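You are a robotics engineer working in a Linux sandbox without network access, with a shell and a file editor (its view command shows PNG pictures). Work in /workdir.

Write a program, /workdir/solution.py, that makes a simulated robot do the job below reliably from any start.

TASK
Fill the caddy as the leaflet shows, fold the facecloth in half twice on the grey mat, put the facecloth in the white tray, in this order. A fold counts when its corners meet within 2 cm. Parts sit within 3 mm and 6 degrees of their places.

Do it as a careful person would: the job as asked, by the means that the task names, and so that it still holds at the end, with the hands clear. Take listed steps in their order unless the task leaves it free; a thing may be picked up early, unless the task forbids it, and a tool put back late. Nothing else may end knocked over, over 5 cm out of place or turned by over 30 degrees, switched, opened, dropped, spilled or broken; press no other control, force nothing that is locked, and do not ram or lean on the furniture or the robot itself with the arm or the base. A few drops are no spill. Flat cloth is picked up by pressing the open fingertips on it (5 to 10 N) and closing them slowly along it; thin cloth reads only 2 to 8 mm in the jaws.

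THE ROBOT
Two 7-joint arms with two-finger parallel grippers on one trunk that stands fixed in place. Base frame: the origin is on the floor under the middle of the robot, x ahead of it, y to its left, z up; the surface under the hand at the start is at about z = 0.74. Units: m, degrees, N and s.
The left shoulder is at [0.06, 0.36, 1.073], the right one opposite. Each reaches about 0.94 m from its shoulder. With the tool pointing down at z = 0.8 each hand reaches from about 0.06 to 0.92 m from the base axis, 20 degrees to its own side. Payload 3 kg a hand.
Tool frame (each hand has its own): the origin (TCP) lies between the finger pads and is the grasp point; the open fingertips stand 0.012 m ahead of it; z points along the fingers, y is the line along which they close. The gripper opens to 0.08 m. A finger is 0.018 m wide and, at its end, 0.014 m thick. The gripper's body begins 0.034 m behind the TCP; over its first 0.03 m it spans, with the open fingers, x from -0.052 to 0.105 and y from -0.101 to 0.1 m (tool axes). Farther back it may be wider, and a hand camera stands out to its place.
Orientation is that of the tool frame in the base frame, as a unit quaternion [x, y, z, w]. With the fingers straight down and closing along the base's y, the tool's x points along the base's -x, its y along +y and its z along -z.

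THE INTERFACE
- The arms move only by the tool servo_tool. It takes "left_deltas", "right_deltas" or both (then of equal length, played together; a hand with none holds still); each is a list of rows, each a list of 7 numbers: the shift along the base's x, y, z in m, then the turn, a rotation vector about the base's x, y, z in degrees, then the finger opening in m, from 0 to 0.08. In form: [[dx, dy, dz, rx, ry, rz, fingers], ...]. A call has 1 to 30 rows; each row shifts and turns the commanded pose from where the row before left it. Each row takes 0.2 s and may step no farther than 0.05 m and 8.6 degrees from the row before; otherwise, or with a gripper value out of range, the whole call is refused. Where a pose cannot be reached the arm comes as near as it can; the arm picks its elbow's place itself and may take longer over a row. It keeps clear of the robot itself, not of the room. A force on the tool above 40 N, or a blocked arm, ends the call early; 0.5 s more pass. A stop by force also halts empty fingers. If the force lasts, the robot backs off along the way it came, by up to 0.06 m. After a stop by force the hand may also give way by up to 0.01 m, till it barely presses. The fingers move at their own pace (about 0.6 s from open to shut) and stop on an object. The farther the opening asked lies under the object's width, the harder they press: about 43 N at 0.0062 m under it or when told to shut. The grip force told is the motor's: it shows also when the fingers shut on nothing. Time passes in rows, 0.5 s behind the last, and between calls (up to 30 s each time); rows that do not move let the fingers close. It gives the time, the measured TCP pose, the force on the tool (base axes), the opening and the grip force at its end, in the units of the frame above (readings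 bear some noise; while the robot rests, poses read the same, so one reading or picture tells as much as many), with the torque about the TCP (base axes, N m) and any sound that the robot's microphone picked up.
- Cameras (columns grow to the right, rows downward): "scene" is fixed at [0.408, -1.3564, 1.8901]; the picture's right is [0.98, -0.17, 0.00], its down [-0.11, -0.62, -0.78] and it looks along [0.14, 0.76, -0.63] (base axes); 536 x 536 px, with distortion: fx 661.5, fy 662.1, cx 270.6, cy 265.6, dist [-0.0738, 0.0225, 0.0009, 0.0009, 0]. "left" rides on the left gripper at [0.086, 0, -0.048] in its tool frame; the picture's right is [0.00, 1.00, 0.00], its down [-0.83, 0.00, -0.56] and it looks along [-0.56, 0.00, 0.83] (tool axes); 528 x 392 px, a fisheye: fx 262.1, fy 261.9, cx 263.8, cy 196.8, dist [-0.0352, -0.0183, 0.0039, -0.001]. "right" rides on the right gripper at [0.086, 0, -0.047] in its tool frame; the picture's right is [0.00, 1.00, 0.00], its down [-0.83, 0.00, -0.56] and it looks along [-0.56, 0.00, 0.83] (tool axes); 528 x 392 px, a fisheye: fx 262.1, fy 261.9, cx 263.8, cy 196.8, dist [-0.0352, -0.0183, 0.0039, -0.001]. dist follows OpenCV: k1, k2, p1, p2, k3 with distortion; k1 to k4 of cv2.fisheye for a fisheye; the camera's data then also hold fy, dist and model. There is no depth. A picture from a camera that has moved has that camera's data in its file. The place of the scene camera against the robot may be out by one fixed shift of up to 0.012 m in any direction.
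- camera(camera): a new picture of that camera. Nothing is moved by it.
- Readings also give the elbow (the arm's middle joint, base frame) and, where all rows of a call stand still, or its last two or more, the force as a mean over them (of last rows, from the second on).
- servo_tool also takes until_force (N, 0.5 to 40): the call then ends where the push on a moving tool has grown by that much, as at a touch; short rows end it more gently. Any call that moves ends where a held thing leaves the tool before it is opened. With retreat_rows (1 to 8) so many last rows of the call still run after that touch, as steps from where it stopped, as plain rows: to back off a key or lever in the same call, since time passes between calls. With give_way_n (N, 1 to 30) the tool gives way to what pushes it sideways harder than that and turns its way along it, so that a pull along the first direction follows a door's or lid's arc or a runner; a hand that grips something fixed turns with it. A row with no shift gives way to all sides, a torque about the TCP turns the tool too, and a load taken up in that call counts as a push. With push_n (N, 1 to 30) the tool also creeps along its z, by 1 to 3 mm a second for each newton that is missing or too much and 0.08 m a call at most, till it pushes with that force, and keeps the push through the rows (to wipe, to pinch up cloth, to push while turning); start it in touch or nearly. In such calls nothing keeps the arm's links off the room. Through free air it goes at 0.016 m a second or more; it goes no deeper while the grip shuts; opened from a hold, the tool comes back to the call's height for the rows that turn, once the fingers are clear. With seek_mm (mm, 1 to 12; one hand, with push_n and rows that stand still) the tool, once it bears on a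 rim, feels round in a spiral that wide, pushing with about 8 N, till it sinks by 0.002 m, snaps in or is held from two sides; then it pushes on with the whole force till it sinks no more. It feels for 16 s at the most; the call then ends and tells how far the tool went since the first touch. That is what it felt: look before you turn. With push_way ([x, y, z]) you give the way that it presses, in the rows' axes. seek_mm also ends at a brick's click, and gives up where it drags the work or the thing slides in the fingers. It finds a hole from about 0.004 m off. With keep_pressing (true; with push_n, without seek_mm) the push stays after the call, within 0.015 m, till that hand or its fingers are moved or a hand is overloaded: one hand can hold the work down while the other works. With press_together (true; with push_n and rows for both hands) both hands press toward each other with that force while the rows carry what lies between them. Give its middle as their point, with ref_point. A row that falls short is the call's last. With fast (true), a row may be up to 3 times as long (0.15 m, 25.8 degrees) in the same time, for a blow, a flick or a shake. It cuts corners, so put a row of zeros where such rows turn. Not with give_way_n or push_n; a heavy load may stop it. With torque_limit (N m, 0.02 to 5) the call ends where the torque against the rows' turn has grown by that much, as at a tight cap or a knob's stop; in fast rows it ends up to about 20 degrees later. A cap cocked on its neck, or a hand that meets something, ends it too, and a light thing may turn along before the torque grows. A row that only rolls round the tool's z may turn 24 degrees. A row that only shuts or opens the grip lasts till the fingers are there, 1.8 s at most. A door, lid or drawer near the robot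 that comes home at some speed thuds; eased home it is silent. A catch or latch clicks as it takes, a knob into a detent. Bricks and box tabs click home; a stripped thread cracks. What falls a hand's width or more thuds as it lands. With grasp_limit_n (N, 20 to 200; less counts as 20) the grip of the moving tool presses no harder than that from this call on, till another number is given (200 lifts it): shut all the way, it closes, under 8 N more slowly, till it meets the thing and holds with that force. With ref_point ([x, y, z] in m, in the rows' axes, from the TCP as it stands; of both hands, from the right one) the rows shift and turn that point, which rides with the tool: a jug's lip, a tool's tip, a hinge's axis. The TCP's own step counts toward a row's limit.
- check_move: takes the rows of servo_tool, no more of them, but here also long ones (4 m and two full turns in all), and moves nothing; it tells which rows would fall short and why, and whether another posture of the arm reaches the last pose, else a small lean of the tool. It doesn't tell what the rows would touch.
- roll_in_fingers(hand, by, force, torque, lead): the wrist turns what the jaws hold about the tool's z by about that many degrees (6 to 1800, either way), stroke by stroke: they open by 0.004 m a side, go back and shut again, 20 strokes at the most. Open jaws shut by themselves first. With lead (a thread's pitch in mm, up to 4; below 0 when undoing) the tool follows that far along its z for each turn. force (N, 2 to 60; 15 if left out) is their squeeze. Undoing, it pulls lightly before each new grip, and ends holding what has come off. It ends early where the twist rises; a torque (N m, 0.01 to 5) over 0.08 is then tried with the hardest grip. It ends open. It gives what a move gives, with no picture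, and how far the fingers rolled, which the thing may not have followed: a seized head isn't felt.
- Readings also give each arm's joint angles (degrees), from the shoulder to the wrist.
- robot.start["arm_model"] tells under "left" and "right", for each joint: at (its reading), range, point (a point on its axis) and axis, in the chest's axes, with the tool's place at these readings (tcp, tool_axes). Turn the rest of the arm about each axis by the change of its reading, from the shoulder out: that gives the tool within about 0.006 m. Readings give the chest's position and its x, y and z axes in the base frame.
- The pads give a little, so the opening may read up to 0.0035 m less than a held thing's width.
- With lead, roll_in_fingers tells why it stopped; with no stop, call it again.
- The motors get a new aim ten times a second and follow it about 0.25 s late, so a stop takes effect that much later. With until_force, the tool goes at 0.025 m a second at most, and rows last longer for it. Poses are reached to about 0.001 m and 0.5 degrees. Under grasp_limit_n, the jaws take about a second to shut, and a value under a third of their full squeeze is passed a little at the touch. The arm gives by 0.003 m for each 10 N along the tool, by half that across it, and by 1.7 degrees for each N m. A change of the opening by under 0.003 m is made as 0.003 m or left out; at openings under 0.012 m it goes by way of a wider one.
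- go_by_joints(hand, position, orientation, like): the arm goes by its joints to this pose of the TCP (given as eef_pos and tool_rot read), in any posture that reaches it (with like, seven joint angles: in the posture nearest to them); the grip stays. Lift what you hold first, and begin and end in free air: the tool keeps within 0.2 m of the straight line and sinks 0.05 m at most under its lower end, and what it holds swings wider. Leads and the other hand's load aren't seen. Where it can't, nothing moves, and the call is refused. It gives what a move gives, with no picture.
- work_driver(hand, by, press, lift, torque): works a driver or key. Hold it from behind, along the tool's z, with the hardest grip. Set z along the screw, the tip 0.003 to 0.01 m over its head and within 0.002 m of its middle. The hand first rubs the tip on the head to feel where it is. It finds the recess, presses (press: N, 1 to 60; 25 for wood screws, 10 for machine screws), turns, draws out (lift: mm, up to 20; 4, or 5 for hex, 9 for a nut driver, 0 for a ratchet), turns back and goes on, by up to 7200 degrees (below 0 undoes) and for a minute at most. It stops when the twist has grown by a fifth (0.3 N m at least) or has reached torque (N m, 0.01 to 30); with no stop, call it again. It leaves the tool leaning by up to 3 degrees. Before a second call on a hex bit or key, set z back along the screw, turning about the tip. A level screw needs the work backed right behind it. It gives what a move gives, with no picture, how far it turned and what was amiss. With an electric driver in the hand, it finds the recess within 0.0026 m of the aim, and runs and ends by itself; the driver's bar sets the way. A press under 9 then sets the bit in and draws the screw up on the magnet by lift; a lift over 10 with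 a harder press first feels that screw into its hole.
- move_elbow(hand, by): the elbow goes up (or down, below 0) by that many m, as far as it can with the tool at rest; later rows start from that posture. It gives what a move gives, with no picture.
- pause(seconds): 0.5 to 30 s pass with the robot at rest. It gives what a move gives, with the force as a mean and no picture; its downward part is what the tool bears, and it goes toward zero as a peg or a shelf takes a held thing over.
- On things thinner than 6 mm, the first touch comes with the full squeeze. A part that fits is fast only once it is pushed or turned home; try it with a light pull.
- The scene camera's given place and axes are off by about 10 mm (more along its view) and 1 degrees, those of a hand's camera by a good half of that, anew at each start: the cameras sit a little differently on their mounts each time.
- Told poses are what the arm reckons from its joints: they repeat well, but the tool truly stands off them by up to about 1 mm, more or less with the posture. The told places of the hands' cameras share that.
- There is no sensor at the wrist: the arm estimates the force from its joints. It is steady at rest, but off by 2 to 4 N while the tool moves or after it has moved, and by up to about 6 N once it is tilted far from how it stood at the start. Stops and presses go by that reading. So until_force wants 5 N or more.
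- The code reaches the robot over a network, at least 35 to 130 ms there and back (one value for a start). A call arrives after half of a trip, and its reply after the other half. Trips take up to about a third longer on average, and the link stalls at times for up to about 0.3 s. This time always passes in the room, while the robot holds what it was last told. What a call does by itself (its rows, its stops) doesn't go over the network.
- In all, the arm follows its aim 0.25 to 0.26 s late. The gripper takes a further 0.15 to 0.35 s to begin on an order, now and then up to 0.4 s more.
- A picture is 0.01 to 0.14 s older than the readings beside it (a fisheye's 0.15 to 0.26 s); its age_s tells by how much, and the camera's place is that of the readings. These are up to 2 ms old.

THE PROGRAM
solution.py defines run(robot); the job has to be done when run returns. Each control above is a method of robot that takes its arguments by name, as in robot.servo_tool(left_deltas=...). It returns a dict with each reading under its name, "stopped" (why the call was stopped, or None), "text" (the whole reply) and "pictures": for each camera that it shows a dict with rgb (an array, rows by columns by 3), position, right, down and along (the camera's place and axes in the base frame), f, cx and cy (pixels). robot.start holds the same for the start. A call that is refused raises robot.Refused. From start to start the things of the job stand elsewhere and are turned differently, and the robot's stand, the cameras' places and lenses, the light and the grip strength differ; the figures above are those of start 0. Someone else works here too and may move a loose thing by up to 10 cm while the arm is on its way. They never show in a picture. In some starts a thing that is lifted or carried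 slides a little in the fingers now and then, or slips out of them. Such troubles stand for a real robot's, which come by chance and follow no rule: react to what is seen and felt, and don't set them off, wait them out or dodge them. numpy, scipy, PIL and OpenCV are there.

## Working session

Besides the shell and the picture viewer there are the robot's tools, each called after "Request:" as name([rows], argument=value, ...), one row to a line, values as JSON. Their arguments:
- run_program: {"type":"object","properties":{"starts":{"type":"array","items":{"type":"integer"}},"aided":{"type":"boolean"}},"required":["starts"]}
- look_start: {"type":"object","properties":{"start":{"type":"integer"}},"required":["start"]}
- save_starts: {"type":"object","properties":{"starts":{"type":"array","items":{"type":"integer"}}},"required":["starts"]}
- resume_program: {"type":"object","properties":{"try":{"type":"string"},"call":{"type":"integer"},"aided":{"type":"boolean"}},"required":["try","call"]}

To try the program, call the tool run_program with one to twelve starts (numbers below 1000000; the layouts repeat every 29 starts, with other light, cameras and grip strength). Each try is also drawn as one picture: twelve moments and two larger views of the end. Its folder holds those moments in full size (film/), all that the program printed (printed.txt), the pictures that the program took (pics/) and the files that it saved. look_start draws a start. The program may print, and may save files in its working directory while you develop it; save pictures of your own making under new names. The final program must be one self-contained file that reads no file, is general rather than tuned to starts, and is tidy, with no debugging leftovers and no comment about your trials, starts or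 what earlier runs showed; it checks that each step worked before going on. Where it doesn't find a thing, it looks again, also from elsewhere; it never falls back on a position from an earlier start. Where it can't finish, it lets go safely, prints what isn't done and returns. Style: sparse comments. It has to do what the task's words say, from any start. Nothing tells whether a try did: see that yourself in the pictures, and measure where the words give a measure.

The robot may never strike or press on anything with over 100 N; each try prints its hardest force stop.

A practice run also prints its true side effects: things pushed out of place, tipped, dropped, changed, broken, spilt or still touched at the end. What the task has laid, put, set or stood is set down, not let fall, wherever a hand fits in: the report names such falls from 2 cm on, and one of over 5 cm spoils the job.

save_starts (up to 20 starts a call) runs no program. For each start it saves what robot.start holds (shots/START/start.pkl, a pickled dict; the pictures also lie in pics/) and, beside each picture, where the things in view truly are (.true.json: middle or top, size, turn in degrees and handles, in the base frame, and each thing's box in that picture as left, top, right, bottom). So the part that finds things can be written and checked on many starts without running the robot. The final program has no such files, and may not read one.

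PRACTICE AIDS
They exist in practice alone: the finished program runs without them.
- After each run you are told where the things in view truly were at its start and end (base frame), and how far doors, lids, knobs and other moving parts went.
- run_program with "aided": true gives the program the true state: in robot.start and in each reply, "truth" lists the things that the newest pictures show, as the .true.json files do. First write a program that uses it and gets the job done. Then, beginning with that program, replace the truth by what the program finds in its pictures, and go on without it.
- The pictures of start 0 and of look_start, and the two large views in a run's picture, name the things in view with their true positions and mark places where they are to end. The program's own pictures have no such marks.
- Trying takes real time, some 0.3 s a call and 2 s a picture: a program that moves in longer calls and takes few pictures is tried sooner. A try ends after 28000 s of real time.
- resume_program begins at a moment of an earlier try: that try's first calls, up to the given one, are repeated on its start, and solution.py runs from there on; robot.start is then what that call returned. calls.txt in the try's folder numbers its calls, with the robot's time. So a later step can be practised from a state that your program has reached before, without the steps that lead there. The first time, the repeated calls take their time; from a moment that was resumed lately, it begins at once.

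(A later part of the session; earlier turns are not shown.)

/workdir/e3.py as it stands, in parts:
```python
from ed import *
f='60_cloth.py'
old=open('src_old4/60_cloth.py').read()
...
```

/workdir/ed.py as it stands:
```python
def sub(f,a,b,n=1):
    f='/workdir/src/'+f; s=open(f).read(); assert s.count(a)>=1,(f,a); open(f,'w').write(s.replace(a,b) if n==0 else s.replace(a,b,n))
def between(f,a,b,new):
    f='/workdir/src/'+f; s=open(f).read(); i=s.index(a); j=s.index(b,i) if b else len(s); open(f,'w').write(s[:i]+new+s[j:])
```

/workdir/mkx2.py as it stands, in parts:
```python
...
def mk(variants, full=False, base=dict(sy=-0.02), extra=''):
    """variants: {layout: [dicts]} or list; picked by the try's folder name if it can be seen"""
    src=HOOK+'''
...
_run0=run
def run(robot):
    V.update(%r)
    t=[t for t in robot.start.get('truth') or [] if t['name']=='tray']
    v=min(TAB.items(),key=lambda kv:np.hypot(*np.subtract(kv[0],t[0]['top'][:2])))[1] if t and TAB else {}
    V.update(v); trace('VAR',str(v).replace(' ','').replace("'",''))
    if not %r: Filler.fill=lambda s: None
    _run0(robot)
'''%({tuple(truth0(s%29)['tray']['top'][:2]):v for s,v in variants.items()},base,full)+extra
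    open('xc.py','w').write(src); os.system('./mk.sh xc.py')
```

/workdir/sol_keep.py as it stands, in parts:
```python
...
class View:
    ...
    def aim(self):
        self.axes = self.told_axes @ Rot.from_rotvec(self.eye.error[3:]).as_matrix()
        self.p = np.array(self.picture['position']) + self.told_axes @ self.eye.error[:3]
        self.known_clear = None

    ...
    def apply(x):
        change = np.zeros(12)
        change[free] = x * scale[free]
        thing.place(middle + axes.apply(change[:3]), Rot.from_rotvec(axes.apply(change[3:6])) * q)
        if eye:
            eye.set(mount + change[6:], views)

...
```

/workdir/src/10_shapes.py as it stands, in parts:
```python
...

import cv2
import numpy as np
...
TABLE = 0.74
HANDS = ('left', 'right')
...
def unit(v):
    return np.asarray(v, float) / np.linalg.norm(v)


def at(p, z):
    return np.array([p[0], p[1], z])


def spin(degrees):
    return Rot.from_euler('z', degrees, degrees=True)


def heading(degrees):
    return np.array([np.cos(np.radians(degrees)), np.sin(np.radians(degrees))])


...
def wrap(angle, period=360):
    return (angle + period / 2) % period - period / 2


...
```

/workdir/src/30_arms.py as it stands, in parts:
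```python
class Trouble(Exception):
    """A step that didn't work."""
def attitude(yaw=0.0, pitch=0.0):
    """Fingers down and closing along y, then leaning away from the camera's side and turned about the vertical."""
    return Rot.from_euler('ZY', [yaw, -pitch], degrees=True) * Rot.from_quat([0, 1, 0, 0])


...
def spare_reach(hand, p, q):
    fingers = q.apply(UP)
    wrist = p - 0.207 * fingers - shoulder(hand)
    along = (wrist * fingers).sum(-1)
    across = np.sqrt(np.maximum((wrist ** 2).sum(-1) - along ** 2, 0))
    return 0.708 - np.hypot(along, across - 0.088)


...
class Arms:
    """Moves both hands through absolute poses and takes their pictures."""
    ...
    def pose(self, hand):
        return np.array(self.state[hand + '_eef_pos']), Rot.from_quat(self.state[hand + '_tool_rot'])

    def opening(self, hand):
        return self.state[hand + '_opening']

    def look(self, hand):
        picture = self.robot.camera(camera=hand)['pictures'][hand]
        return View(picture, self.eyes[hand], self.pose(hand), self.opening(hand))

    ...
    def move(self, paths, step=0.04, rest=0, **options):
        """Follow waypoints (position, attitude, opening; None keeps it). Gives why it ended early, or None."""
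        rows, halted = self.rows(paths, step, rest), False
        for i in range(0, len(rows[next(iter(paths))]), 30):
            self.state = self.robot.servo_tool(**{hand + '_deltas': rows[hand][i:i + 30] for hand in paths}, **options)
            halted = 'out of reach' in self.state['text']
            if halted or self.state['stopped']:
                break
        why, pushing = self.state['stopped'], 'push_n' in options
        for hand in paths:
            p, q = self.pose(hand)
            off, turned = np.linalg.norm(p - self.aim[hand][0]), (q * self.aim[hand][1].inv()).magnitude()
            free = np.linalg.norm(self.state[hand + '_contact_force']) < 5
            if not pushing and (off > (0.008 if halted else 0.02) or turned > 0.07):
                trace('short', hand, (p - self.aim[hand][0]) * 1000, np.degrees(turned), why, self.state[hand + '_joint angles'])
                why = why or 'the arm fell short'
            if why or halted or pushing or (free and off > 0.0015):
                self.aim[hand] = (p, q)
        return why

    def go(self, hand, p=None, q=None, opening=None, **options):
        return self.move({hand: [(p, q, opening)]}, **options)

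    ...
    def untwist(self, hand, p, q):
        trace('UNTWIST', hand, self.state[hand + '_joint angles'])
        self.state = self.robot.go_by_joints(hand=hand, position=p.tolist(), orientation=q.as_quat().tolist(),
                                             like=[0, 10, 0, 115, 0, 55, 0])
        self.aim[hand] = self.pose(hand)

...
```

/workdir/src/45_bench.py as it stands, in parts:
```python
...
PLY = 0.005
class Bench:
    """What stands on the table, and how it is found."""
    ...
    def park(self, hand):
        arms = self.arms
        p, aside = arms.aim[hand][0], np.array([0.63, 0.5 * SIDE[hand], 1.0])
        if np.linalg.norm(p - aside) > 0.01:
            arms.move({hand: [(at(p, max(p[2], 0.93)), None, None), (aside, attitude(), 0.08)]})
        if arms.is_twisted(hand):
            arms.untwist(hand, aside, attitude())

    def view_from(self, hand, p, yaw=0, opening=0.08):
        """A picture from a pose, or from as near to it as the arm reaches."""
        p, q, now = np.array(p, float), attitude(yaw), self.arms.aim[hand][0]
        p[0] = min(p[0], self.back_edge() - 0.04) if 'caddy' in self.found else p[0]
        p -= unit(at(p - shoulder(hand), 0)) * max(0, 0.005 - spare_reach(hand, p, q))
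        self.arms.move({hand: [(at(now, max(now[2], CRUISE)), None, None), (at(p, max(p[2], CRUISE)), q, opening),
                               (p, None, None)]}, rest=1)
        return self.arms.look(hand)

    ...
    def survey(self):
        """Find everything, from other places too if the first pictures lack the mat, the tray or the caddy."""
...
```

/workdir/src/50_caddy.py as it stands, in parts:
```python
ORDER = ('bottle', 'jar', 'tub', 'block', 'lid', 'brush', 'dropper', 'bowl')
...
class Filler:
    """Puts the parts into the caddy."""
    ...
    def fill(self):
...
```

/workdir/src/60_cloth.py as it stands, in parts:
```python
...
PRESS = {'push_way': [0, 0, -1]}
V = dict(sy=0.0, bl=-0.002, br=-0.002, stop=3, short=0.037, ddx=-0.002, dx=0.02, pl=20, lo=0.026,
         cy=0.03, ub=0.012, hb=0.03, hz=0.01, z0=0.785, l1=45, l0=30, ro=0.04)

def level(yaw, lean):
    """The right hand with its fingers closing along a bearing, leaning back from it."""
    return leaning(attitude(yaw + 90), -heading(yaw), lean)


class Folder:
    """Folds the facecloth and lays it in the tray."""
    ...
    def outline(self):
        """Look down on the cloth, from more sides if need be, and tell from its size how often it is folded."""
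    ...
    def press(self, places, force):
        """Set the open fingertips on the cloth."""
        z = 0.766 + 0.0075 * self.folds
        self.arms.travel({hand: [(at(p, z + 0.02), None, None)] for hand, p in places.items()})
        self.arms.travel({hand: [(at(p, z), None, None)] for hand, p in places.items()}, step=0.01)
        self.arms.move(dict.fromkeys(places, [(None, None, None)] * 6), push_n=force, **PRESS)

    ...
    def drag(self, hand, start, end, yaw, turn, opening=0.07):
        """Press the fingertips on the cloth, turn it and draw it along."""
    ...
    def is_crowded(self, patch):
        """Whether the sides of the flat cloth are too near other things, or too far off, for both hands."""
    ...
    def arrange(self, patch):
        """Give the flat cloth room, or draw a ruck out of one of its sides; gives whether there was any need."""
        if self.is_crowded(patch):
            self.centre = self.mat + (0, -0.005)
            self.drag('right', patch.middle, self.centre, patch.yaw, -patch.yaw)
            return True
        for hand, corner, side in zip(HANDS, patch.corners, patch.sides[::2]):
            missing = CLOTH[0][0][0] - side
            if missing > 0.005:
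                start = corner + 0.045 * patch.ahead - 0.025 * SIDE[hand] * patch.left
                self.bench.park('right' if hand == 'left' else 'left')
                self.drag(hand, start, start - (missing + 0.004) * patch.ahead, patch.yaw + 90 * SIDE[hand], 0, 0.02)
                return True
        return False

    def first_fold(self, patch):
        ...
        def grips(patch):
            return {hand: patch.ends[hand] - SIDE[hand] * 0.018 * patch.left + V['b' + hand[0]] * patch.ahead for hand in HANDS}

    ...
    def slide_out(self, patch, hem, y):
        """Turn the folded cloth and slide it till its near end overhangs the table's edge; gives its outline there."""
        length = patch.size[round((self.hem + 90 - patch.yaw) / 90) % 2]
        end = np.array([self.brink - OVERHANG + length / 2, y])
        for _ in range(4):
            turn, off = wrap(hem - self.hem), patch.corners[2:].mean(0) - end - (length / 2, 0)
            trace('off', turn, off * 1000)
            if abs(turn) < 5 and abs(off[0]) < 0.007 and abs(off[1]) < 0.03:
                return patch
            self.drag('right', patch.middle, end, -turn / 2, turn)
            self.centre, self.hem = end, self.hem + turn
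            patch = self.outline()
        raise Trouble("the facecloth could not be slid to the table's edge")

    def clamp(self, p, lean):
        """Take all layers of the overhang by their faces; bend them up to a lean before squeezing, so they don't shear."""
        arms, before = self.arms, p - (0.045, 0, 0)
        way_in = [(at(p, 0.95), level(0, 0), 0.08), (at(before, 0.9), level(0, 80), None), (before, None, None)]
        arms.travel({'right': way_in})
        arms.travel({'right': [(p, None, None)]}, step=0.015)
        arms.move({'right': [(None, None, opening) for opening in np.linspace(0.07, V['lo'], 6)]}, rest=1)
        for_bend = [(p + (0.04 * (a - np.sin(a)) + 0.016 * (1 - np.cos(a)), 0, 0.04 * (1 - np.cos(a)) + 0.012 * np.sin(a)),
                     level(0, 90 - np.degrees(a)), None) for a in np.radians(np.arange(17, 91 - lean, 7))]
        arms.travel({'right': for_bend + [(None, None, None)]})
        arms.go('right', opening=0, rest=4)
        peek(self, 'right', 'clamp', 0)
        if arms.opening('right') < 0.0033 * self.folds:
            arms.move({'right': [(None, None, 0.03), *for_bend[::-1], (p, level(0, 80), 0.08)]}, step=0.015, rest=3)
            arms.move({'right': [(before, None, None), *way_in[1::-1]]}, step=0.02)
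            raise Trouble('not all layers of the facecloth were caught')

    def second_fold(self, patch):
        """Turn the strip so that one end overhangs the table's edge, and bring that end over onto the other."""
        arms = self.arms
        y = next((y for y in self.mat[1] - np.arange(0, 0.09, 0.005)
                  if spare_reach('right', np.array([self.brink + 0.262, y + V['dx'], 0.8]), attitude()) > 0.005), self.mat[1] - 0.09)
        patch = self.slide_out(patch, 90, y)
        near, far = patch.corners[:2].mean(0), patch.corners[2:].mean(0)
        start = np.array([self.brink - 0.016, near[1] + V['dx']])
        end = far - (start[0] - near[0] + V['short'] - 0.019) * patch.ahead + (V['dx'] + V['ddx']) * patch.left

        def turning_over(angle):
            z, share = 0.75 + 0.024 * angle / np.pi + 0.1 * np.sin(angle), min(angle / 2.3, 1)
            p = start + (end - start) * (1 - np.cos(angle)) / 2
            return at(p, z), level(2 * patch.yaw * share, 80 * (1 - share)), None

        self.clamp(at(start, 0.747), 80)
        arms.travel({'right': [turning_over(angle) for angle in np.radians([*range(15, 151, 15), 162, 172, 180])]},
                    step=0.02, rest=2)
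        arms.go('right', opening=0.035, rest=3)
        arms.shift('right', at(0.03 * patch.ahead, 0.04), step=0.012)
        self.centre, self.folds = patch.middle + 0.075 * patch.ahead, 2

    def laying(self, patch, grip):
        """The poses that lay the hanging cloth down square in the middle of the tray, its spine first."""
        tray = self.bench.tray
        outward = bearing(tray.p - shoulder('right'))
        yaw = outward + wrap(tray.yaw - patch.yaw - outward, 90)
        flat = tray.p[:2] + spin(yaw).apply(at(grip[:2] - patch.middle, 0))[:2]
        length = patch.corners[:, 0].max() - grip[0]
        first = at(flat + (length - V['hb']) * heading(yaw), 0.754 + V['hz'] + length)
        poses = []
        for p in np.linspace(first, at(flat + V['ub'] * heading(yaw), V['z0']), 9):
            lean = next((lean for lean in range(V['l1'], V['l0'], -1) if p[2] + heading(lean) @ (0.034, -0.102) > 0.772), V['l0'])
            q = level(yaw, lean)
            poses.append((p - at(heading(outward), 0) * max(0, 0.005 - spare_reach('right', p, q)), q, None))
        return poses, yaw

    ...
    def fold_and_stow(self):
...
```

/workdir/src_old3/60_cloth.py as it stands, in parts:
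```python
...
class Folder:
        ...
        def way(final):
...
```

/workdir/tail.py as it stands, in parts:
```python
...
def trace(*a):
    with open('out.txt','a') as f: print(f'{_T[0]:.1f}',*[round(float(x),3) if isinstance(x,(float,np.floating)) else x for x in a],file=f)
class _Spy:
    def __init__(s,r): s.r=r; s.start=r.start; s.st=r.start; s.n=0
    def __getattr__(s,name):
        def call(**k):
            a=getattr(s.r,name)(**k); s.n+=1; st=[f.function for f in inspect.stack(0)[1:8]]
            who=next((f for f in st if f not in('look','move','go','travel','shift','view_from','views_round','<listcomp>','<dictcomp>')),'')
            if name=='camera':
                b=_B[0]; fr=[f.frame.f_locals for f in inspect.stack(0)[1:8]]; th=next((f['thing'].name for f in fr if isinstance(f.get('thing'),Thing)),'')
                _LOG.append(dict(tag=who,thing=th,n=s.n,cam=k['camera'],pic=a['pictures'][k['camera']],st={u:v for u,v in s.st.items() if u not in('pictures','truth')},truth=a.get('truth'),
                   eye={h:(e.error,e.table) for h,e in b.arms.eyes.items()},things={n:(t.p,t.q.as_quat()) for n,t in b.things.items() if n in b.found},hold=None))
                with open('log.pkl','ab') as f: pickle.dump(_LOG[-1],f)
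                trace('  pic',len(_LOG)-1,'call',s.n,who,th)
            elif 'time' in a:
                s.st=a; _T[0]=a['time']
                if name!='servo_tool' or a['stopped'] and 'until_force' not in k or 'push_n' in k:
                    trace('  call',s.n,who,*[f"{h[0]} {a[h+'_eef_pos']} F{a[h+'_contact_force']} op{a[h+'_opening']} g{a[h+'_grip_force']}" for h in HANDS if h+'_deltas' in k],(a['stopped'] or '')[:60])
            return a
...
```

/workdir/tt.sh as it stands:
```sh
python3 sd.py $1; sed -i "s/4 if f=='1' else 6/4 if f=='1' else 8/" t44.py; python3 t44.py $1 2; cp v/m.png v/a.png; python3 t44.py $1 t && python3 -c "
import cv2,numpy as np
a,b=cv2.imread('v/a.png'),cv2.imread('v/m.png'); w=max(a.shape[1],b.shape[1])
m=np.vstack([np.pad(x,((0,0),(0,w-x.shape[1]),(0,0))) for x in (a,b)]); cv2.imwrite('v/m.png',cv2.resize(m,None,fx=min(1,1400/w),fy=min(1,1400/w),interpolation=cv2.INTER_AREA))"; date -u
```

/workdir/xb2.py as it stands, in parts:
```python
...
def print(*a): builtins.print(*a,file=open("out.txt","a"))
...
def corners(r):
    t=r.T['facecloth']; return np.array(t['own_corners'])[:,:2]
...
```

```bash
cd /workdir && cat > e5.py <<'EOF'
from ed import *
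f='60_cloth.py'
between(f,'V = dict(','\n\ndef level','''V = dict(stop=3, short=0.0205, ddx=-0.004, pl=10, sk=9)
''')
sub(f,"V['b' + hand[0]] * patch.ahead for hand in HANDS}","- 0.002 * patch.ahead for hand in HANDS}"); sub(f,"+ - 0.002","- 0.002")
sub(f,"z = 0.766 + 0.0075 * self.folds","z = 0.766 + PLY * self.folds")
sub(f,"[(None, None, None)] * 6), push_n=force","[(None, None, None)] * 10), push_n=force")
sub(f,"""        if self.is_crowded(patch):
            self.centre = self.mat + (0, -0.005)
""","""        middle = self.mat + (0, -0.005)
        if self.is_crowded(patch) and (np.linalg.norm(patch.middle - middle) > 0.012 or abs(patch.yaw) > 4):
            self.centre = middle
""")
between(f,"        for _ in range(4):\n            turn, off","    def clamp",'''        for _ in range(5):
            turn, off = wrap(hem - self.hem), patch.corners[2:].mean(0) - end - (length / 2, 0)
            trace('off', turn, off * 1000)
            if abs(turn) < 5 and -0.009 < off[0] < 0.005 and abs(off[1]) < 0.03:
                return patch
            # The cloth lags a little behind the fingers.
            lead = 0.05 * (end - patch.middle)
            self.drag('right', patch.middle, end + lead, -turn / 2, turn + np.clip(0.2 * turn, -3, 3))
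            self.centre, self.hem = end, self.hem + turn
            patch = self.outline()
        raise Trouble("the facecloth could not be slid to the table's edge")

''')
sub(f,"V['lo']","0.026")
between(f,"        y = next((y for y in self.mat[1]","        def turning_over",'''        places = self.mat[1] - np.linspace(0, 0.09, 19)
        spare = [spare_reach('right', np.array([self.brink + 0.262, y + 0.02, 0.8]), attitude()) for y in places]
        patch = self.slide_out(patch, 90, places[np.argmax(np.minimum(spare, 0.005))])
        near, far = patch.corners[[0, 3]]
        start, along = np.array([self.brink - 0.016, patch.corners[:2, 1].mean() + 0.02]), unit(far - near)
        aside = np.array([-along[1], along[0]])
        end = far - ((start - near) @ along + V['short']) * along + ((start - near) @ aside + V['ddx']) * aside

''')
between(f,"        yaw = outward + wrap(tray.yaw","        return poses, yaw",'''        # Held off its middle, the cloth hangs askew by this much.
        skew = V['sk']
        yaw = outward + wrap(tray.yaw - patch.yaw + skew - outward, 90)
        flat = tray.p[:2] + spin(yaw - skew).apply(at(grip[:2] - patch.middle, 0))[:2]
        length = patch.corners[:, 0].max() - grip[0]
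        first = at(flat + (length - 0.036) * heading(yaw), 0.764 + length)
        poses = []
        for p in np.linspace(first, at(flat + 0.006 * heading(yaw), 0.785), 9):
            lean = next((lean for lean in range(45, 30, -1) if p[2] + heading(lean) @ (0.034, -0.102) > 0.772), 30)
            q = level(yaw, lean)
            poses.append((p - at(heading(outward), 0) * max(0, 0.005 - spare_reach('right', p, q)), q, None))
''')
sub(f,"V['cy']","0.03"); sub(f,"V['ro']","0.04")
f='30_arms.py'
sub(f,"""    def look(self, hand):""","""    def call(self, control, **arguments):
        try:
            self.state = getattr(self.robot, control)(**arguments)
        except self.robot.Refused as refusal:
            raise Trouble(f'a move was refused ({refusal})') from None

    def look(self, hand):""")
sub(f,"self.state = self.robot.servo_tool(**{","self.call('servo_tool', **{")
sub(f,"""        self.state = self.robot.go_by_joints(hand=hand, position=p.tolist(), orientation=q.as_quat().tolist(),
                                             like=[0, 10, 0, 115, 0, 55, 0])""","""        self.call('go_by_joints', hand=hand, position=p.tolist(), orientation=q.as_quat().tolist(),
                  like=[0, 10, 0, 115, 0, 55, 0])""")
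sub(f,"""        except self.robot.Refused as refusal:
""","""        except self.robot.Refused as refusal:
            self.aim = {hand: self.pose(hand) for hand in HANDS}
""")
f='45_bench.py'
sub(f,"    def view_from(",'''    def stand_clear(self):
        """Set down whatever a hand still holds, and take both hands out of the way."""
        arms = self.arms
        for hand in HANDS:
            if arms.asked[hand] == 0:
                arms.go(hand, at(arms.aim[hand][0], TABLE + 0.02), step=0.004, until_force=7)
                arms.go(hand, opening=arms.opening(hand) + 0.015, rest=4)
            self.park(hand)

    def view_from(''')
open('src/90_run.py','w').write('''

def run(robot):
    bench, folder = Bench(Arms(robot)), None
    try:
        bench.survey()
        Filler(bench).fill()
        folder = Folder(bench)
        folder.fold_and_stow()
    except Trouble as trouble:
        undone = [f'the {name} is not in the caddy' for name in ORDER if name not in bench.seated]
        undone += ['the facecloth is not folded twice'] * (not folder or folder.folds < 2)
        print(f'Stopped, as {trouble}. Not done:', '; '.join([*undone, 'the facecloth is not in the tray']) + '.')
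        trace('TROUBLE final', trouble)
    with contextlib.suppress(Trouble):
        bench.stand_clear()
''')
sub('10_shapes.py','import cv2','import contextlib\n\nimport cv2')
s=open('tail.py').read()
s=s.replace("s.r=r; s.start","s.r=r; s.Refused=r.Refused; s.start").replace("'look','move'","'call','look','move'")
open('tail.py','w').write(s)
EOF
python3 e5.py; head -12 src/10_shapes.py; python3 -c "
from mkx2 import *
mk({},full=True,base={})"
```

```text
"""Fill the manicure caddy, fold the facecloth twice on the mat and lay it in the tray."""
from typing import NamedTuple

import contextlib

import cv2
import numpy as np
from scipy.optimize import least_squares
from scipy.spatial.transform import Rotation as Rot

TABLE = 0.74
HANDS = ('left', 'right')
```

Request:
run_program(starts=[294,307,301,312,313,304,298,310], aided=true)

```text
start 294: the program ran to its end; ended at 488 s after 234 calls; force stops 0; side effects: none; picture: runs/091_start294/film.png
truly, at the start (base frame, m): manicure caddy middle [0.838, 0.264, 0.752], turned -82.0 degrees; hand mist bottle middle [0.747, 0.463, 0.783], turned -152.0 degrees; cotton pad jar middle [0.683, 0.312, 0.765], turned -131.0 degrees; buffer block middle [0.675, 0.214, 0.782], turned -89.0 degrees; hand balm tub middle [0.672, 0.156, 0.766], turned -79.0 degrees; finger bowl middle [0.633, 0.425, 0.757], turned -60.0 degrees; cuticle oil dropper middle [0.595, 0.354, 0.775], turned -76.0 degrees; scrubbing brush middle [0.604, 0.239, 0.752], turned 94.0 degrees; wooden jar lid middle [0.675, -0.409, 0.753], turned -178.0 degrees; facecloth middle [0.73, -0.085, 0.743], its own corners [[0.572, 0.06, 0.743], [0.594, -0.24, 0.743], [0.878, -0.225, 0.743], [0.856, 0.075, 0.744]], 100%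 lying open; grey mat top [0.745, -0.06, 0.74], turned -90.0 degrees; tray top [0.892, -0.377, 0.744], turned -60.0 degrees
truly, at the end (base frame, m): manicure caddy middle [0.834, 0.264, 0.752], turned -81.0 degrees; hand mist bottle middle [0.853, 0.352, 0.794], turned -160.0 degrees; cotton pad jar middle [0.86, 0.29, 0.777], turned -20.0 degrees; buffer block middle [0.872, 0.229, 0.79], turned -81.0 degrees; hand balm tub middle [0.88, 0.182, 0.778], turned -147.0 degrees; finger bowl middle [0.789, 0.333, 0.772], turned -92.0 degrees; cuticle oil dropper middle [0.797, 0.267, 0.787], turned -68.0 degrees; scrubbing brush middle [0.81, 0.197, 0.77], turned 99.0 degrees; wooden jar lid middle [0.86, 0.289, 0.808], turned -119.0 degrees; facecloth middle [0.89, -0.379, 0.756], its own corners [[0.854, -0.475, 0.753], [0.849, -0.473, 0.761], [0.86, -0.466, 0.766], [0.855, -0.466, 0.747]], 28% lying open; grey mat top [0.745, -0.06, 0.74], turned -90.0 degrees; tray top [0.892, -0.377, 0.744], turned -60.0 degrees; white tray middle [0.892, -0.377, 0.755], turned -60.0 degrees

start 307: the program ran to its end; ended at 493 s after 232 calls; force stops 0; side effects: none; picture: runs/091_start307/film.png
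truly, at the start (base frame, m): manicure caddy middle [0.835, 0.34, 0.752], turned -87.0 degrees; hand mist bottle middle [0.665, 0.371, 0.783], turned -71.0 degrees; cotton pad jar middle [0.675, 0.274, 0.765], turned -107.0 degrees; buffer block middle [0.804, 0.542, 0.782], turned 50.0 degrees; hand balm tub middle [0.689, 0.184, 0.766], turned -1.0 degrees; finger bowl middle [0.66, 0.518, 0.757], turned 9.0 degrees; cuticle oil dropper middle [0.766, 0.18, 0.775], turned -162.0 degrees; scrubbing brush middle [0.608, 0.403, 0.752], turned 86.0 degrees; wooden jar lid middle [0.663, -0.336, 0.753], turned -51.0 degrees; facecloth middle [0.773, -0.036, 0.743], its own corners [[0.626, 0.12, 0.743], [0.626, -0.181, 0.743], [0.91, -0.187, 0.743], [0.91, 0.114, 0.744]], 100% lying open; grey mat top [0.745, -0.01, 0.74], turned -90.0 degrees; tray top [0.857, -0.311, 0.744], turned -95.0 degrees; white tray middle [0.857, -0.311, 0.755], turned -95.0 degrees
truly, at the end (base frame, m): manicure caddy middle [0.825, 0.35, 0.752], turned -87.0 degrees; hand mist bottle middle [0.853, 0.436, 0.794], turned -70.0 degrees; cotton pad jar middle [0.854, 0.373, 0.777], turned -34.0 degrees; buffer block middle [0.859, 0.312, 0.79], turned 93.0 degrees; hand balm tub middle [0.862, 0.264, 0.778], turned 11.0 degrees; finger bowl middle [0.787, 0.423, 0.772], turned -36.0 degrees; cuticle oil dropper middle [0.788, 0.358, 0.787], turned -143.0 degrees; scrubbing brush middle [0.794, 0.287, 0.77], turned 93.0 degrees; wooden jar lid middle [0.854, 0.373, 0.808], turned 11.0 degrees; facecloth middle [0.852, -0.312, 0.758], its own corners [[0.766, -0.363, 0.752], [0.766, -0.36, 0.761], [0.778, -0.36, 0.766], [0.772, -0.353, 0.747]], 27% lying open; grey mat top [0.745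, -0.01, 0.74], turned -90.0 degrees; tray top [0.857, -0.311, 0.744], turned -95.0 degrees; white tray middle [0.857, -0.311, 0.755], turned -95.0 degrees

start 301: the program ran to its end; ended at 471 s after 219 calls; force stops 0; side effects: none; picture: runs/091_start301/film.png
truly, at the start (base frame, m): manicure caddy middle [0.785, 0.373, 0.752], turned -84.0 degrees; hand mist bottle middle [0.664, 0.511, 0.783], turned -67.0 degrees; cotton pad jar middle [0.522, 0.44, 0.765], turned -28.0 degrees; buffer block middle [0.609, 0.369, 0.782], turned -84.0 degrees; hand balm tub middle [0.644, 0.27, 0.766], turned 167.0 degrees; finger bowl middle [0.614, 0.595, 0.757], turned -14.0 degrees; cuticle oil dropper middle [0.668, 0.364, 0.775], turned 124.0 degrees; scrubbing brush middle [0.57, 0.289, 0.752], turned -123.0 degrees; wooden jar lid middle [0.558, -0.184, 0.753], turned 165.0 degrees; facecloth middle [0.722, 0.044, 0.743], its own corners [[0.586, 0.21, 0.743], [0.566, -0.091, 0.743], [0.848, -0.116, 0.743], [0.869, 0.185, 0.744]], 100% lying open; grey mat top [0.695, 0.04, 0.74], turned -90.0 degrees; tray top [0.811, -0.295, 0.744], turned -124.0 degrees
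truly, at the end (base frame, m): manicure caddy middle [0.779, 0.369, 0.752], turned -82.0 degrees; hand mist bottle middle [0.8, 0.458, 0.794], turned -73.0 degrees; cotton pad jar middle [0.806, 0.395, 0.777], turned -79.0 degrees; buffer block middle [0.817, 0.335, 0.79], turned -172.0 degrees; hand balm tub middle [0.824, 0.287, 0.778], turned 102.0 degrees; finger bowl middle [0.735, 0.438, 0.772], turned -68.0 degrees; cuticle oil dropper middle [0.743, 0.374, 0.787], turned 130.0 degrees; scrubbing brush middle [0.754, 0.304, 0.77], turned -82.0 degrees; wooden jar lid middle [0.806, 0.395, 0.808], turned -140.0 degrees; facecloth middle [0.811, -0.295, 0.759], its own corners [[0.71, -0.298, 0.752], [0.711, -0.295, 0.761], [0.722, -0.303, 0.765], [0.721, -0.293, 0.747]], 27% lying open; grey mat top [0.695, 0.04, 0.74], turned -90.0 degrees; tray top [0.811, -0.295, 0.744], turned -124.0 degrees; white tray middle [0.811, -0.295, 0.755], turned -124.0 degrees

start 312: the program ran to its end; ended at 469 s after 237 calls; force stops 0; side effects: none; picture: runs/091_start312/film.png
truly, at the start (base frame, m): manicure caddy middle [0.803, 0.282, 0.752], turned -98.0 degrees; hand mist bottle middle [0.568, 0.454, 0.783], turned 142.0 degrees; cotton pad jar middle [0.655, 0.304, 0.765], turned -156.0 degrees; buffer block middle [0.655, 0.514, 0.782], turned -157.0 degrees; hand balm tub middle [0.666, 0.158, 0.766], turned -46.0 degrees; finger bowl middle [0.646, 0.396, 0.757], turned 168.0 degrees; cuticle oil dropper middle [0.577, 0.355, 0.775], turned -82.0 degrees; scrubbing brush middle [0.562, 0.15, 0.752], turned 62.0 degrees; wooden jar lid middle [0.593, -0.258, 0.753], turned 34.0 degrees; facecloth middle [0.671, -0.061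, 0.743], its own corners [[0.518, 0.089, 0.743], [0.531, -0.212, 0.743], [0.815, -0.205, 0.743], [0.801, 0.095, 0.744]], 100% lying open; grey mat top [0.695, -0.06, 0.74], turned -90.0 degrees; tray top [0.832, -0.376, 0.744], turned -127.0 degrees; white tray middle [0.832, -0.376, 0.755], turned -127.0 degrees
truly, at the end (base frame, m): manicure caddy middle [0.803, 0.282, 0.752], turned -98.0 degrees; hand mist bottle middle [0.847, 0.362, 0.794], turned 135.0 degrees; cotton pad jar middle [0.835, 0.3, 0.777], turned -61.0 degrees; buffer block middle [0.829, 0.237, 0.79], turned 82.0 degrees; hand balm tub middle [0.823, 0.191, 0.778], turned -47.0 degrees; finger bowl middle [0.78, 0.36, 0.772], turned 118.0 degrees; cuticle oil dropper middle [0.769, 0.297, 0.787], turned -89.0 degrees; scrubbing brush middle [0.76, 0.226, 0.77], turned 82.0 degrees; wooden jar lid middle [0.835, 0.301, 0.808], turned 66.0 degrees; facecloth middle [0.831, -0.384, 0.759], its own corners [[0.735, -0.378, 0.751], [0.731, -0.37, 0.759], [0.741, -0.374, 0.764], [0.747, -0.375, 0.747]], 27% lying open; grey mat top [0.695, -0.06, 0.74], turned -90.0 degrees; tray top [0.832, -0.376, 0.744], turned -127.0 degrees; white tray middle [0.832, -0.376, 0.755], turned -127.0 degrees

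start 313: the program ran to its end; ended at 655 s after 239 calls; force stops 0; side effects: none; picture: runs/091_start313/film.png
truly, at the start (base frame, m): manicure caddy middle [0.792, 0.383, 0.752], turned -93.0 degrees; hand mist bottle middle [0.63, 0.521, 0.783], turned 171.0 degrees; cotton pad jar middle [0.652, 0.334, 0.765], turned -125.0 degrees; buffer block middle [0.659, 0.246, 0.782], turned -154.0 degrees; hand balm tub middle [0.665, 0.435, 0.766], turned 70.0 degrees; finger bowl middle [0.722, 0.555, 0.757], turned -92.0 degrees; cuticle oil dropper middle [0.56, 0.239, 0.775], turned 11.0 degrees; scrubbing brush middle [0.565, 0.346, 0.752], turned 65.0 degrees; wooden jar lid middle [0.611, -0.345, 0.753], turned -136.0 degrees; facecloth middle [0.733, 0.01, 0.743], its own corners [[0.574, 0.154, 0.743], [0.599, -0.146, 0.743], [0.882, -0.129, 0.743], [0.857, 0.171, 0.744]], 100% lying open; grey mat top [0.695, 0.04, 0.74], turned -90.0 degrees; tray top [0.809, -0.289, 0.744], turned -118.0 degrees; white tray middle [0.809, -0.289, 0.755], turned -118.0 degrees
truly, at the end (base frame, m): manicure caddy middle [0.792, 0.383, 0.752], turned -93.0 degrees; hand mist bottle middle [0.829, 0.467, 0.794], turned 159.0 degrees; cotton pad jar middle [0.824, 0.404, 0.777], turned -133.0 degrees; buffer block middle [0.822, 0.341, 0.79], turned 87.0 degrees; hand balm tub middle [0.82, 0.294, 0.778], turned 60.0 degrees; finger bowl middle [0.722, 0.555, 0.757], turned -92.0 degrees; cuticle oil dropper middle [0.56, 0.239, 0.775], turned 11.0 degrees; scrubbing brush middle [0.565, 0.346, 0.752], turned 65.0 degrees; wooden jar lid middle [0.611, -0.345, 0.753], turned -136.0 degrees; facecloth middle [0.733, 0.01, 0.743],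 its own corners [[0.574, 0.154, 0.743], [0.599, -0.146, 0.743], [0.882, -0.129, 0.743], [0.857, 0.171, 0.744]], 100% lying open; grey mat top [0.695, 0.04, 0.74], turned -90.0 degrees; tray top [0.809, -0.289, 0.744], turned -118.0 degrees; white tray middle [0.809, -0.289, 0.755], turned -118.0 degrees
Stopped, as the lid could not be put in its place. Not done: the lid is not in the caddy; the brush is not in the caddy; the dropper is not in the caddy; the bowl is not in the caddy; the facecloth is not folded twice; the facecloth is not in the tray.

start 304: the program ran to its end; ended at 507 s after 245 calls; force stops 0; side effects: none; picture: runs/091_start304/film.png
truly, at the start (base frame, m): manicure caddy middle [0.82, 0.175, 0.752], turned -93.0 degrees; hand mist bottle middle [0.655, 0.064, 0.783], turned -158.0 degrees; cotton pad jar middle [0.716, 0.367, 0.765], turned -76.0 degrees; buffer block middle [0.652, 0.151, 0.782], turned -165.0 degrees; hand balm tub middle [0.641, 0.231, 0.766], turned -68.0 degrees; finger bowl middle [0.56, 0.382, 0.757], turned -40.0 degrees; cuticle oil dropper middle [0.583, 0.189, 0.775], turned -34.0 degrees; scrubbing brush middle [0.574, 0.106, 0.752], turned -91.0 degrees; wooden jar lid middle [0.655, -0.453, 0.753], turned -117.0 degrees; facecloth middle [0.706, -0.186, 0.743], its own corners [[0.537, -0.055, 0.743], [0.584, -0.352, 0.743], [0.865, -0.313, 0.743], [0.818, -0.016, 0.744]], 100% lying open; grey mat top [0.695, -0.16, 0.74], turned -90.0 degrees; tray top [0.832, -0.497, 0.744], turned -96.0 degrees
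truly, at the end (base frame, m): manicure caddy middle [0.821, 0.178, 0.752], turned -93.0 degrees; hand mist bottle middle [0.858, 0.261, 0.794], turned -142.0 degrees; cotton pad jar middle [0.852, 0.199, 0.777], turned -33.0 degrees; buffer block middle [0.85, 0.137, 0.79], turned 177.0 degrees; hand balm tub middle [0.847, 0.089, 0.778], turned 10.0 degrees; finger bowl middle [0.792, 0.256, 0.772], turned -82.0 degrees; cuticle oil dropper middle [0.785, 0.191, 0.787], turned -21.0 degrees; scrubbing brush middle [0.783, 0.119, 0.77], turned -93.0 degrees; wooden jar lid middle [0.851, 0.198, 0.808], turned -59.0 degrees; facecloth middle [0.572, -0.156, 0.756], its own corners [[0.482, -0.22, 0.731], [0.63, -0.172, 0.785], [0.636, -0.174, 0.78], [0.489, -0.212, 0.727]], 26% lying open; grey mat top [0.695, -0.16, 0.74], turned -90.0 degrees; white tray middle [0.832, -0.497, 0.755], turned -96.0 degrees
Stopped, as the facecloth was not found. Not done: the facecloth is not folded twice; the facecloth is not in the tray.

start 298: the program ran to its end; ended at 432 s after 217 calls; force stops 0; side effects: none; picture: runs/091_start298/film.png
truly, at the start (base frame, m): manicure caddy middle [0.851, 0.355, 0.752], turned -78.0 degrees; hand mist bottle middle [0.731, 0.537, 0.783], turned -128.0 degrees; cotton pad jar middle [0.716, 0.238, 0.765], turned -171.0 degrees; buffer block middle [0.628, 0.626, 0.782], turned -117.0 degrees; hand balm tub middle [0.609, 0.256, 0.766], turned 68.0 degrees; finger bowl middle [0.656, 0.474, 0.757], turned 172.0 degrees; cuticle oil dropper middle [0.727, 0.598, 0.775], turned -133.0 degrees; scrubbing brush middle [0.678, 0.39, 0.752], turned -16.0 degrees; wooden jar lid middle [0.637, -0.191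, 0.753], turned -89.0 degrees; facecloth middle [0.721, 0.045, 0.743], its own corners [[0.565, 0.192, 0.743], [0.584, -0.108, 0.743], [0.867, -0.097, 0.743], [0.849, 0.203, 0.744]], 100% lying open; grey mat top [0.745, 0.04, 0.74], turned -90.0 degrees; tray top [0.823, -0.294, 0.744], turned -107.0 degrees
truly, at the end (base frame, m): manicure caddy middle [0.847, 0.353, 0.752], turned -79.0 degrees; cotton pad jar middle [0.873, 0.381, 0.777], turned -74.0 degrees; buffer block middle [0.886, 0.32, 0.79], turned -169.0 degrees; hand balm tub middle [0.896, 0.273, 0.778], turned 71.0 degrees; finger bowl middle [0.8, 0.42, 0.772], turned 137.0 degrees; cuticle oil dropper middle [0.81, 0.356, 0.787], turned -140.0 degrees; scrubbing brush middle [0.826, 0.285, 0.77], turned -79.0 degrees; wooden jar lid middle [0.873, 0.38, 0.808], turned -43.0 degrees; facecloth middle [0.71, 0.014, 0.75], its own corners [[0.867, 0.019, 0.748], [0.598, 0.091, 0.748], [0.582, 0.079, 0.743], [0.856, 0.01, 0.743]], 45% lying open; grey mat top [0.745, 0.04, 0.74], turned -90.0 degrees; tray top [0.823, -0.294, 0.744], turned -107.0 degrees; white tray middle [0.823, -0.294, 0.755], turned -107.0 degrees
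Stopped, as the facecloth was not found. Not done: the facecloth is not folded twice; the facecloth is not in the tray.

start 310: the program ran to its end; ended at 750 s after 369 calls; force stops 0; side effects: none; picture: runs/091_start310/film.png
truly, at the start (base frame, m): manicure caddy middle [0.846, 0.371, 0.752], turned 89.0 degrees; hand mist bottle middle [0.745, 0.457, 0.783], turned -81.0 degrees; cotton pad jar middle [0.789, 0.578, 0.765], turned 2.0 degrees; buffer block middle [0.651, 0.233, 0.782], turned -4.0 degrees; hand balm tub middle [0.715, 0.239, 0.766], turned -69.0 degrees; finger bowl middle [0.62, 0.525, 0.757], turned 3.0 degrees; cuticle oil dropper middle [0.676, 0.429, 0.775], turned 143.0 degrees; scrubbing brush middle [0.673, 0.369, 0.752], turned 167.0 degrees; wooden jar lid middle [0.614, -0.297, 0.753], turned -117.0 degrees; facecloth middle [0.769, 0.021, 0.743], its own corners [[0.63, 0.184, 0.743], [0.615, -0.117, 0.743], [0.898, -0.136, 0.743], [0.913, 0.164, 0.744]], 100% lying open; grey mat top [0.745, 0.04, 0.74], turned -90.0 degrees; tray top [0.787, -0.31, 0.744], turned -93.0 degrees; white tray middle [0.787, -0.31, 0.755], turned -93.0 degrees
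truly, at the end (base frame, m): manicure caddy middle [0.809, 0.368, 0.752], turned 86.0 degrees; hand mist bottle middle [0.771, 0.286, 0.794], turned -99.0 degrees; cotton pad jar middle [0.777, 0.349, 0.777], turned 34.0 degrees; hand balm tub middle [0.784, 0.459, 0.778], turned -103.0 degrees; finger bowl middle [0.837, 0.291, 0.772], turned -60.0 degrees; cuticle oil dropper middle [0.844, 0.356, 0.787], turned 140.0 degrees; scrubbing brush middle [0.847, 0.427, 0.77], turned 86.0 degrees; wooden jar lid middle [0.778, 0.349, 0.808], turned -85.0 degrees; facecloth middle [0.707, 0.011, 0.75], its own corners [[0.863, 0.012, 0.749], [0.595, 0.086, 0.749], [0.583, 0.078, 0.743], [0.854, 0.004, 0.743]], 44% lying open; grey mat top [0.745, 0.04, 0.74], turned -90.0 degrees; tray top [0.787, -0.31, 0.744], turned -93.0 degrees; white tray middle [0.787, -0.31, 0.755], turned -93.0 degrees
Stopped, as the facecloth was not found. Not done: the facecloth is not folded twice; the facecloth is not in the tray.
```

```bash
cd /workdir && sh tt.sh 91; for d in runs/091_*; do grep -h " off \| tray " $d/out.txt | cut -d' ' -f2- | tr '\n' ';' | tr -s ' '; echo; done; grep -h " IN " runs/091_*/out.txt | sed 's/.*\]\] //'; cat sm.py | head -30
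```

```text
294  L-13,2 R-4,3 L2,12 R1,4 op4.9 !!.2] 93.487 None [20.8, 79.9, -13.2, 26.7, 13.4, 73.6, -78.9] =(-13,4)(-11,13)(-10,5)M17 t73 =(-12,4)(-11,13)(-10,3)M17 t71 op8.9
    TRAY(2,1) =(-8,5)(-4,8)(-2,-5)M13 t74
298  !!104.4 TROUBLE the tub has moved L-15,4 R-7,3 L3,15 R4,7 op5.0 !!6.9] 0.562 None [18.9, 81.5, 23.0, 25.6, -24.0, 74.6, -61.8] !!403.0 TROUBLE the arm fell short !!428.4 TROUBLE final the facecloth was not found
301  L-12,4 R-4,3 L3,11 R1,4 op5.3 =(-11,4)(-9,13)(-7,3)M16 t72 =(-11,5)(-10,12)(-8,2)M16 t71 op9.2
    TRAY(8,6) =(-11,5)(-8,6)(-7,-7)M14 t79
304  L-13,3 R-5,3 L3,12 R2,6 L3,13 R0,6 op4.8 =(-13,4)(-8,15)(-3,7)M17 t75 =(-12,4)(-9,16)(-4,5)M18 t72 op7.3 !!] 9.086 None [36.9, 36.1, -20.4, 105.0, -164.2, -33.1, 98.2] !!493.8 TROUBLE the arm fell short !!] 9.907 None [37.6, 34.5, -21.0, 106.2, -164.3, -32.6, 98.1] !!] 0.457 None [32.9, 46.8, -15.9, 92.3, -164.8, -33.1, 100.5] !!] 90.76 None [33.5, 45.0, -16.5, 93.8, -164.7, -32.7, 100.3] !! 32.282 None [33.8, 43.5, -16.9, 95.0, -164.6, -32.7, 100.0] !! 150.329 None [34.0, 42.0, -17.2, 96.1, -164.5, -32.6, 99.8] !! 90.848 None [35.1, 40.3, -18.1, 97
307  L-13,4 R-7,4 L3,12 R3,7 op4.9 !!1.9] 0.401 None [15.8, 84.0, 21.7, 24.8, -22.9, 73.2, -66.3] =(-12,4)(-8,10)(-6,1)M13 t72 =(-12,4)(-10,11)(-7,0)M15 t72 op9.2
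    TRAY(0,4) =(-11,4)(-8,5)(-6,-7)M12 t81
310  !!232.4 TROUBLE the lid does not go into its place !!297.5 TROUBLE the brush slipped out !! measured one [-20.9, 59.7, 25.1, 63.5, -23.8, 51.8, -178.3] !!328.9 TROUBLE the brush slipped out !!345.4 TROUBLE there is no room to take the brush !!  9.9] 77.0 None [-2.4, 73.5, 8.7, 25.4, -11.6, 85.5, -98.1] !!373.5 TROUBLE the arm fell short !!as the tool got [8.1, 36.6, -2.5, 111.8, -14.6, 48.2, -27.9] !!459.8 TROUBLE the brush does not go into its place !! the measured one [-7.8, 21.8, -8.8, 120.2, 5.3, 38.3, -5.6] !!560.6 TROUBLE the bowl slipped out 
312  L-14,3 R-6,3 L3,14 R2,6 L3,13 R1,6 op4.9 =(-14,4)(-11,17)(-6,8)M20 t72 =(-13,4)(-12,17)(-8,6)M21 t70 op7.3
    TRAY(4,-4) =(-11,6)(-8,15)(-4,5)M17 t77
313  !!164.1 TROUBLE the lid has moved !!194.7 TROUBLE the lid was not found !!253.4 TROUBLE the lid has moved !! 95.1] 17.981 None [-47.1, 65.4, -3.9, 29.0, 2.8, 82.4, 9.6] !!296.0 TROUBLE the arm fell short !!306.5 TROUBLE there is no room to take the lid !!08.5] 20.274 None [-58.3, 64.6, -5.8, 28.2, 5.1, 86.3, -0.6] !!362.7 TROUBLE the arm fell short !!373.4 TROUBLE there is no room to take the lid !!409.6 TROUBLE the lid was not found !!5.3] 19.542 None [-68.6, 65.7, -5.4, 26.6, 5.1, 86.2, -10.1] !!457.6 TROUBLE the arm fell short !!468.4 TROUBLE the
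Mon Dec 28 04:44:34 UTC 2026
off -88.751 [-57.9 83.7];off -1.734 [3.9 9.7];off 177.761 [163.8 1.1];off 2.345 [ 3.7 -0.3];tray 0.863 [-0.1 -0.1 0. ] -0.176;
off -89.579 [-63. 85.];off -0.334 [4.5 8.6];
off -88.963 [-62.2 79.4];off -0.688 [2.7 7. ];off 178.601 [161.8 -0.5];off 1.169 [ 0.1 -3.1];tray 0.943 [ 0.6 -0.2 0. ] 0.083;
off -89.435 [-62. -4.9];off -1.513 [5.6 7.8];off -0.065 [0.5 2.6];off 179.209 [161.6 -1.8];off 0.395 [-1.2 -1.7];
off -89.381 [-60.8 85.4];off -0.575 [2.6 9.9];off 178.706 [161.9 -0.6];off 0.296 [1. 2.];tray 0.957 [1.1 0.9 0. ] 0.073;
off -88.514 [-60.7 85.1];off -0.415 [5.8 7.4];off 0.251 [-0.8 1.5];
off -89.617 [-62.4 -4.7];off -0.774 [5.1 5.6];off 0.126 [0.2 2.4];off 178.883 [161. -1.1];off 1.073 [-2.4 -4.1];tray 0.967 [ 0.4 -0.2 0. ] 0.034;

[160.7 143. ] 24.905 IN [2.3 1.2] 30.319
[156.2 151. ] -40.101 IN [7.7 5.6] 55.99
[157.7 145.9] -11.31 IN [0.3 4.1] -5.151
[147.  157.3] 43.025 IN [ 3.5 -3.9] 53.45
# summary of runs: sm.py run
import glob,re,sys
for d in sorted(glob.glob(f'runs/{int(sys.argv[1]):03d}_*'),key=lambda d:int(d.split('start')[1])):
    txt=open(d+'/out.txt').read().split('\n'); o=d.split('_')[1]+':'; n={}
    for l in txt:
        w=l.split()
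        if len(w)>2 and w[1] in('down','seek'): n[w[2]]=n.get(w[2],'')+w[1][0]
    print(o,' '.join(f'{k[:4]}:{v}' for k,v in n.items()))
    for l in txt:
        w=l.split()
        if len(w)>1 and (w[1] in('TROUBLE','find','stand_up','neighbour','pull') or 'Error' in l or 'Trouble:' in l or 'Refused' in l or (w[1]=='seen' and 0.0<float(w[3])<0.68) or (w[1]=='there' and max(float(w[3]),float(w[4]))<0.6)): print('   ',re.sub(' +',' ',l)[:150])
```

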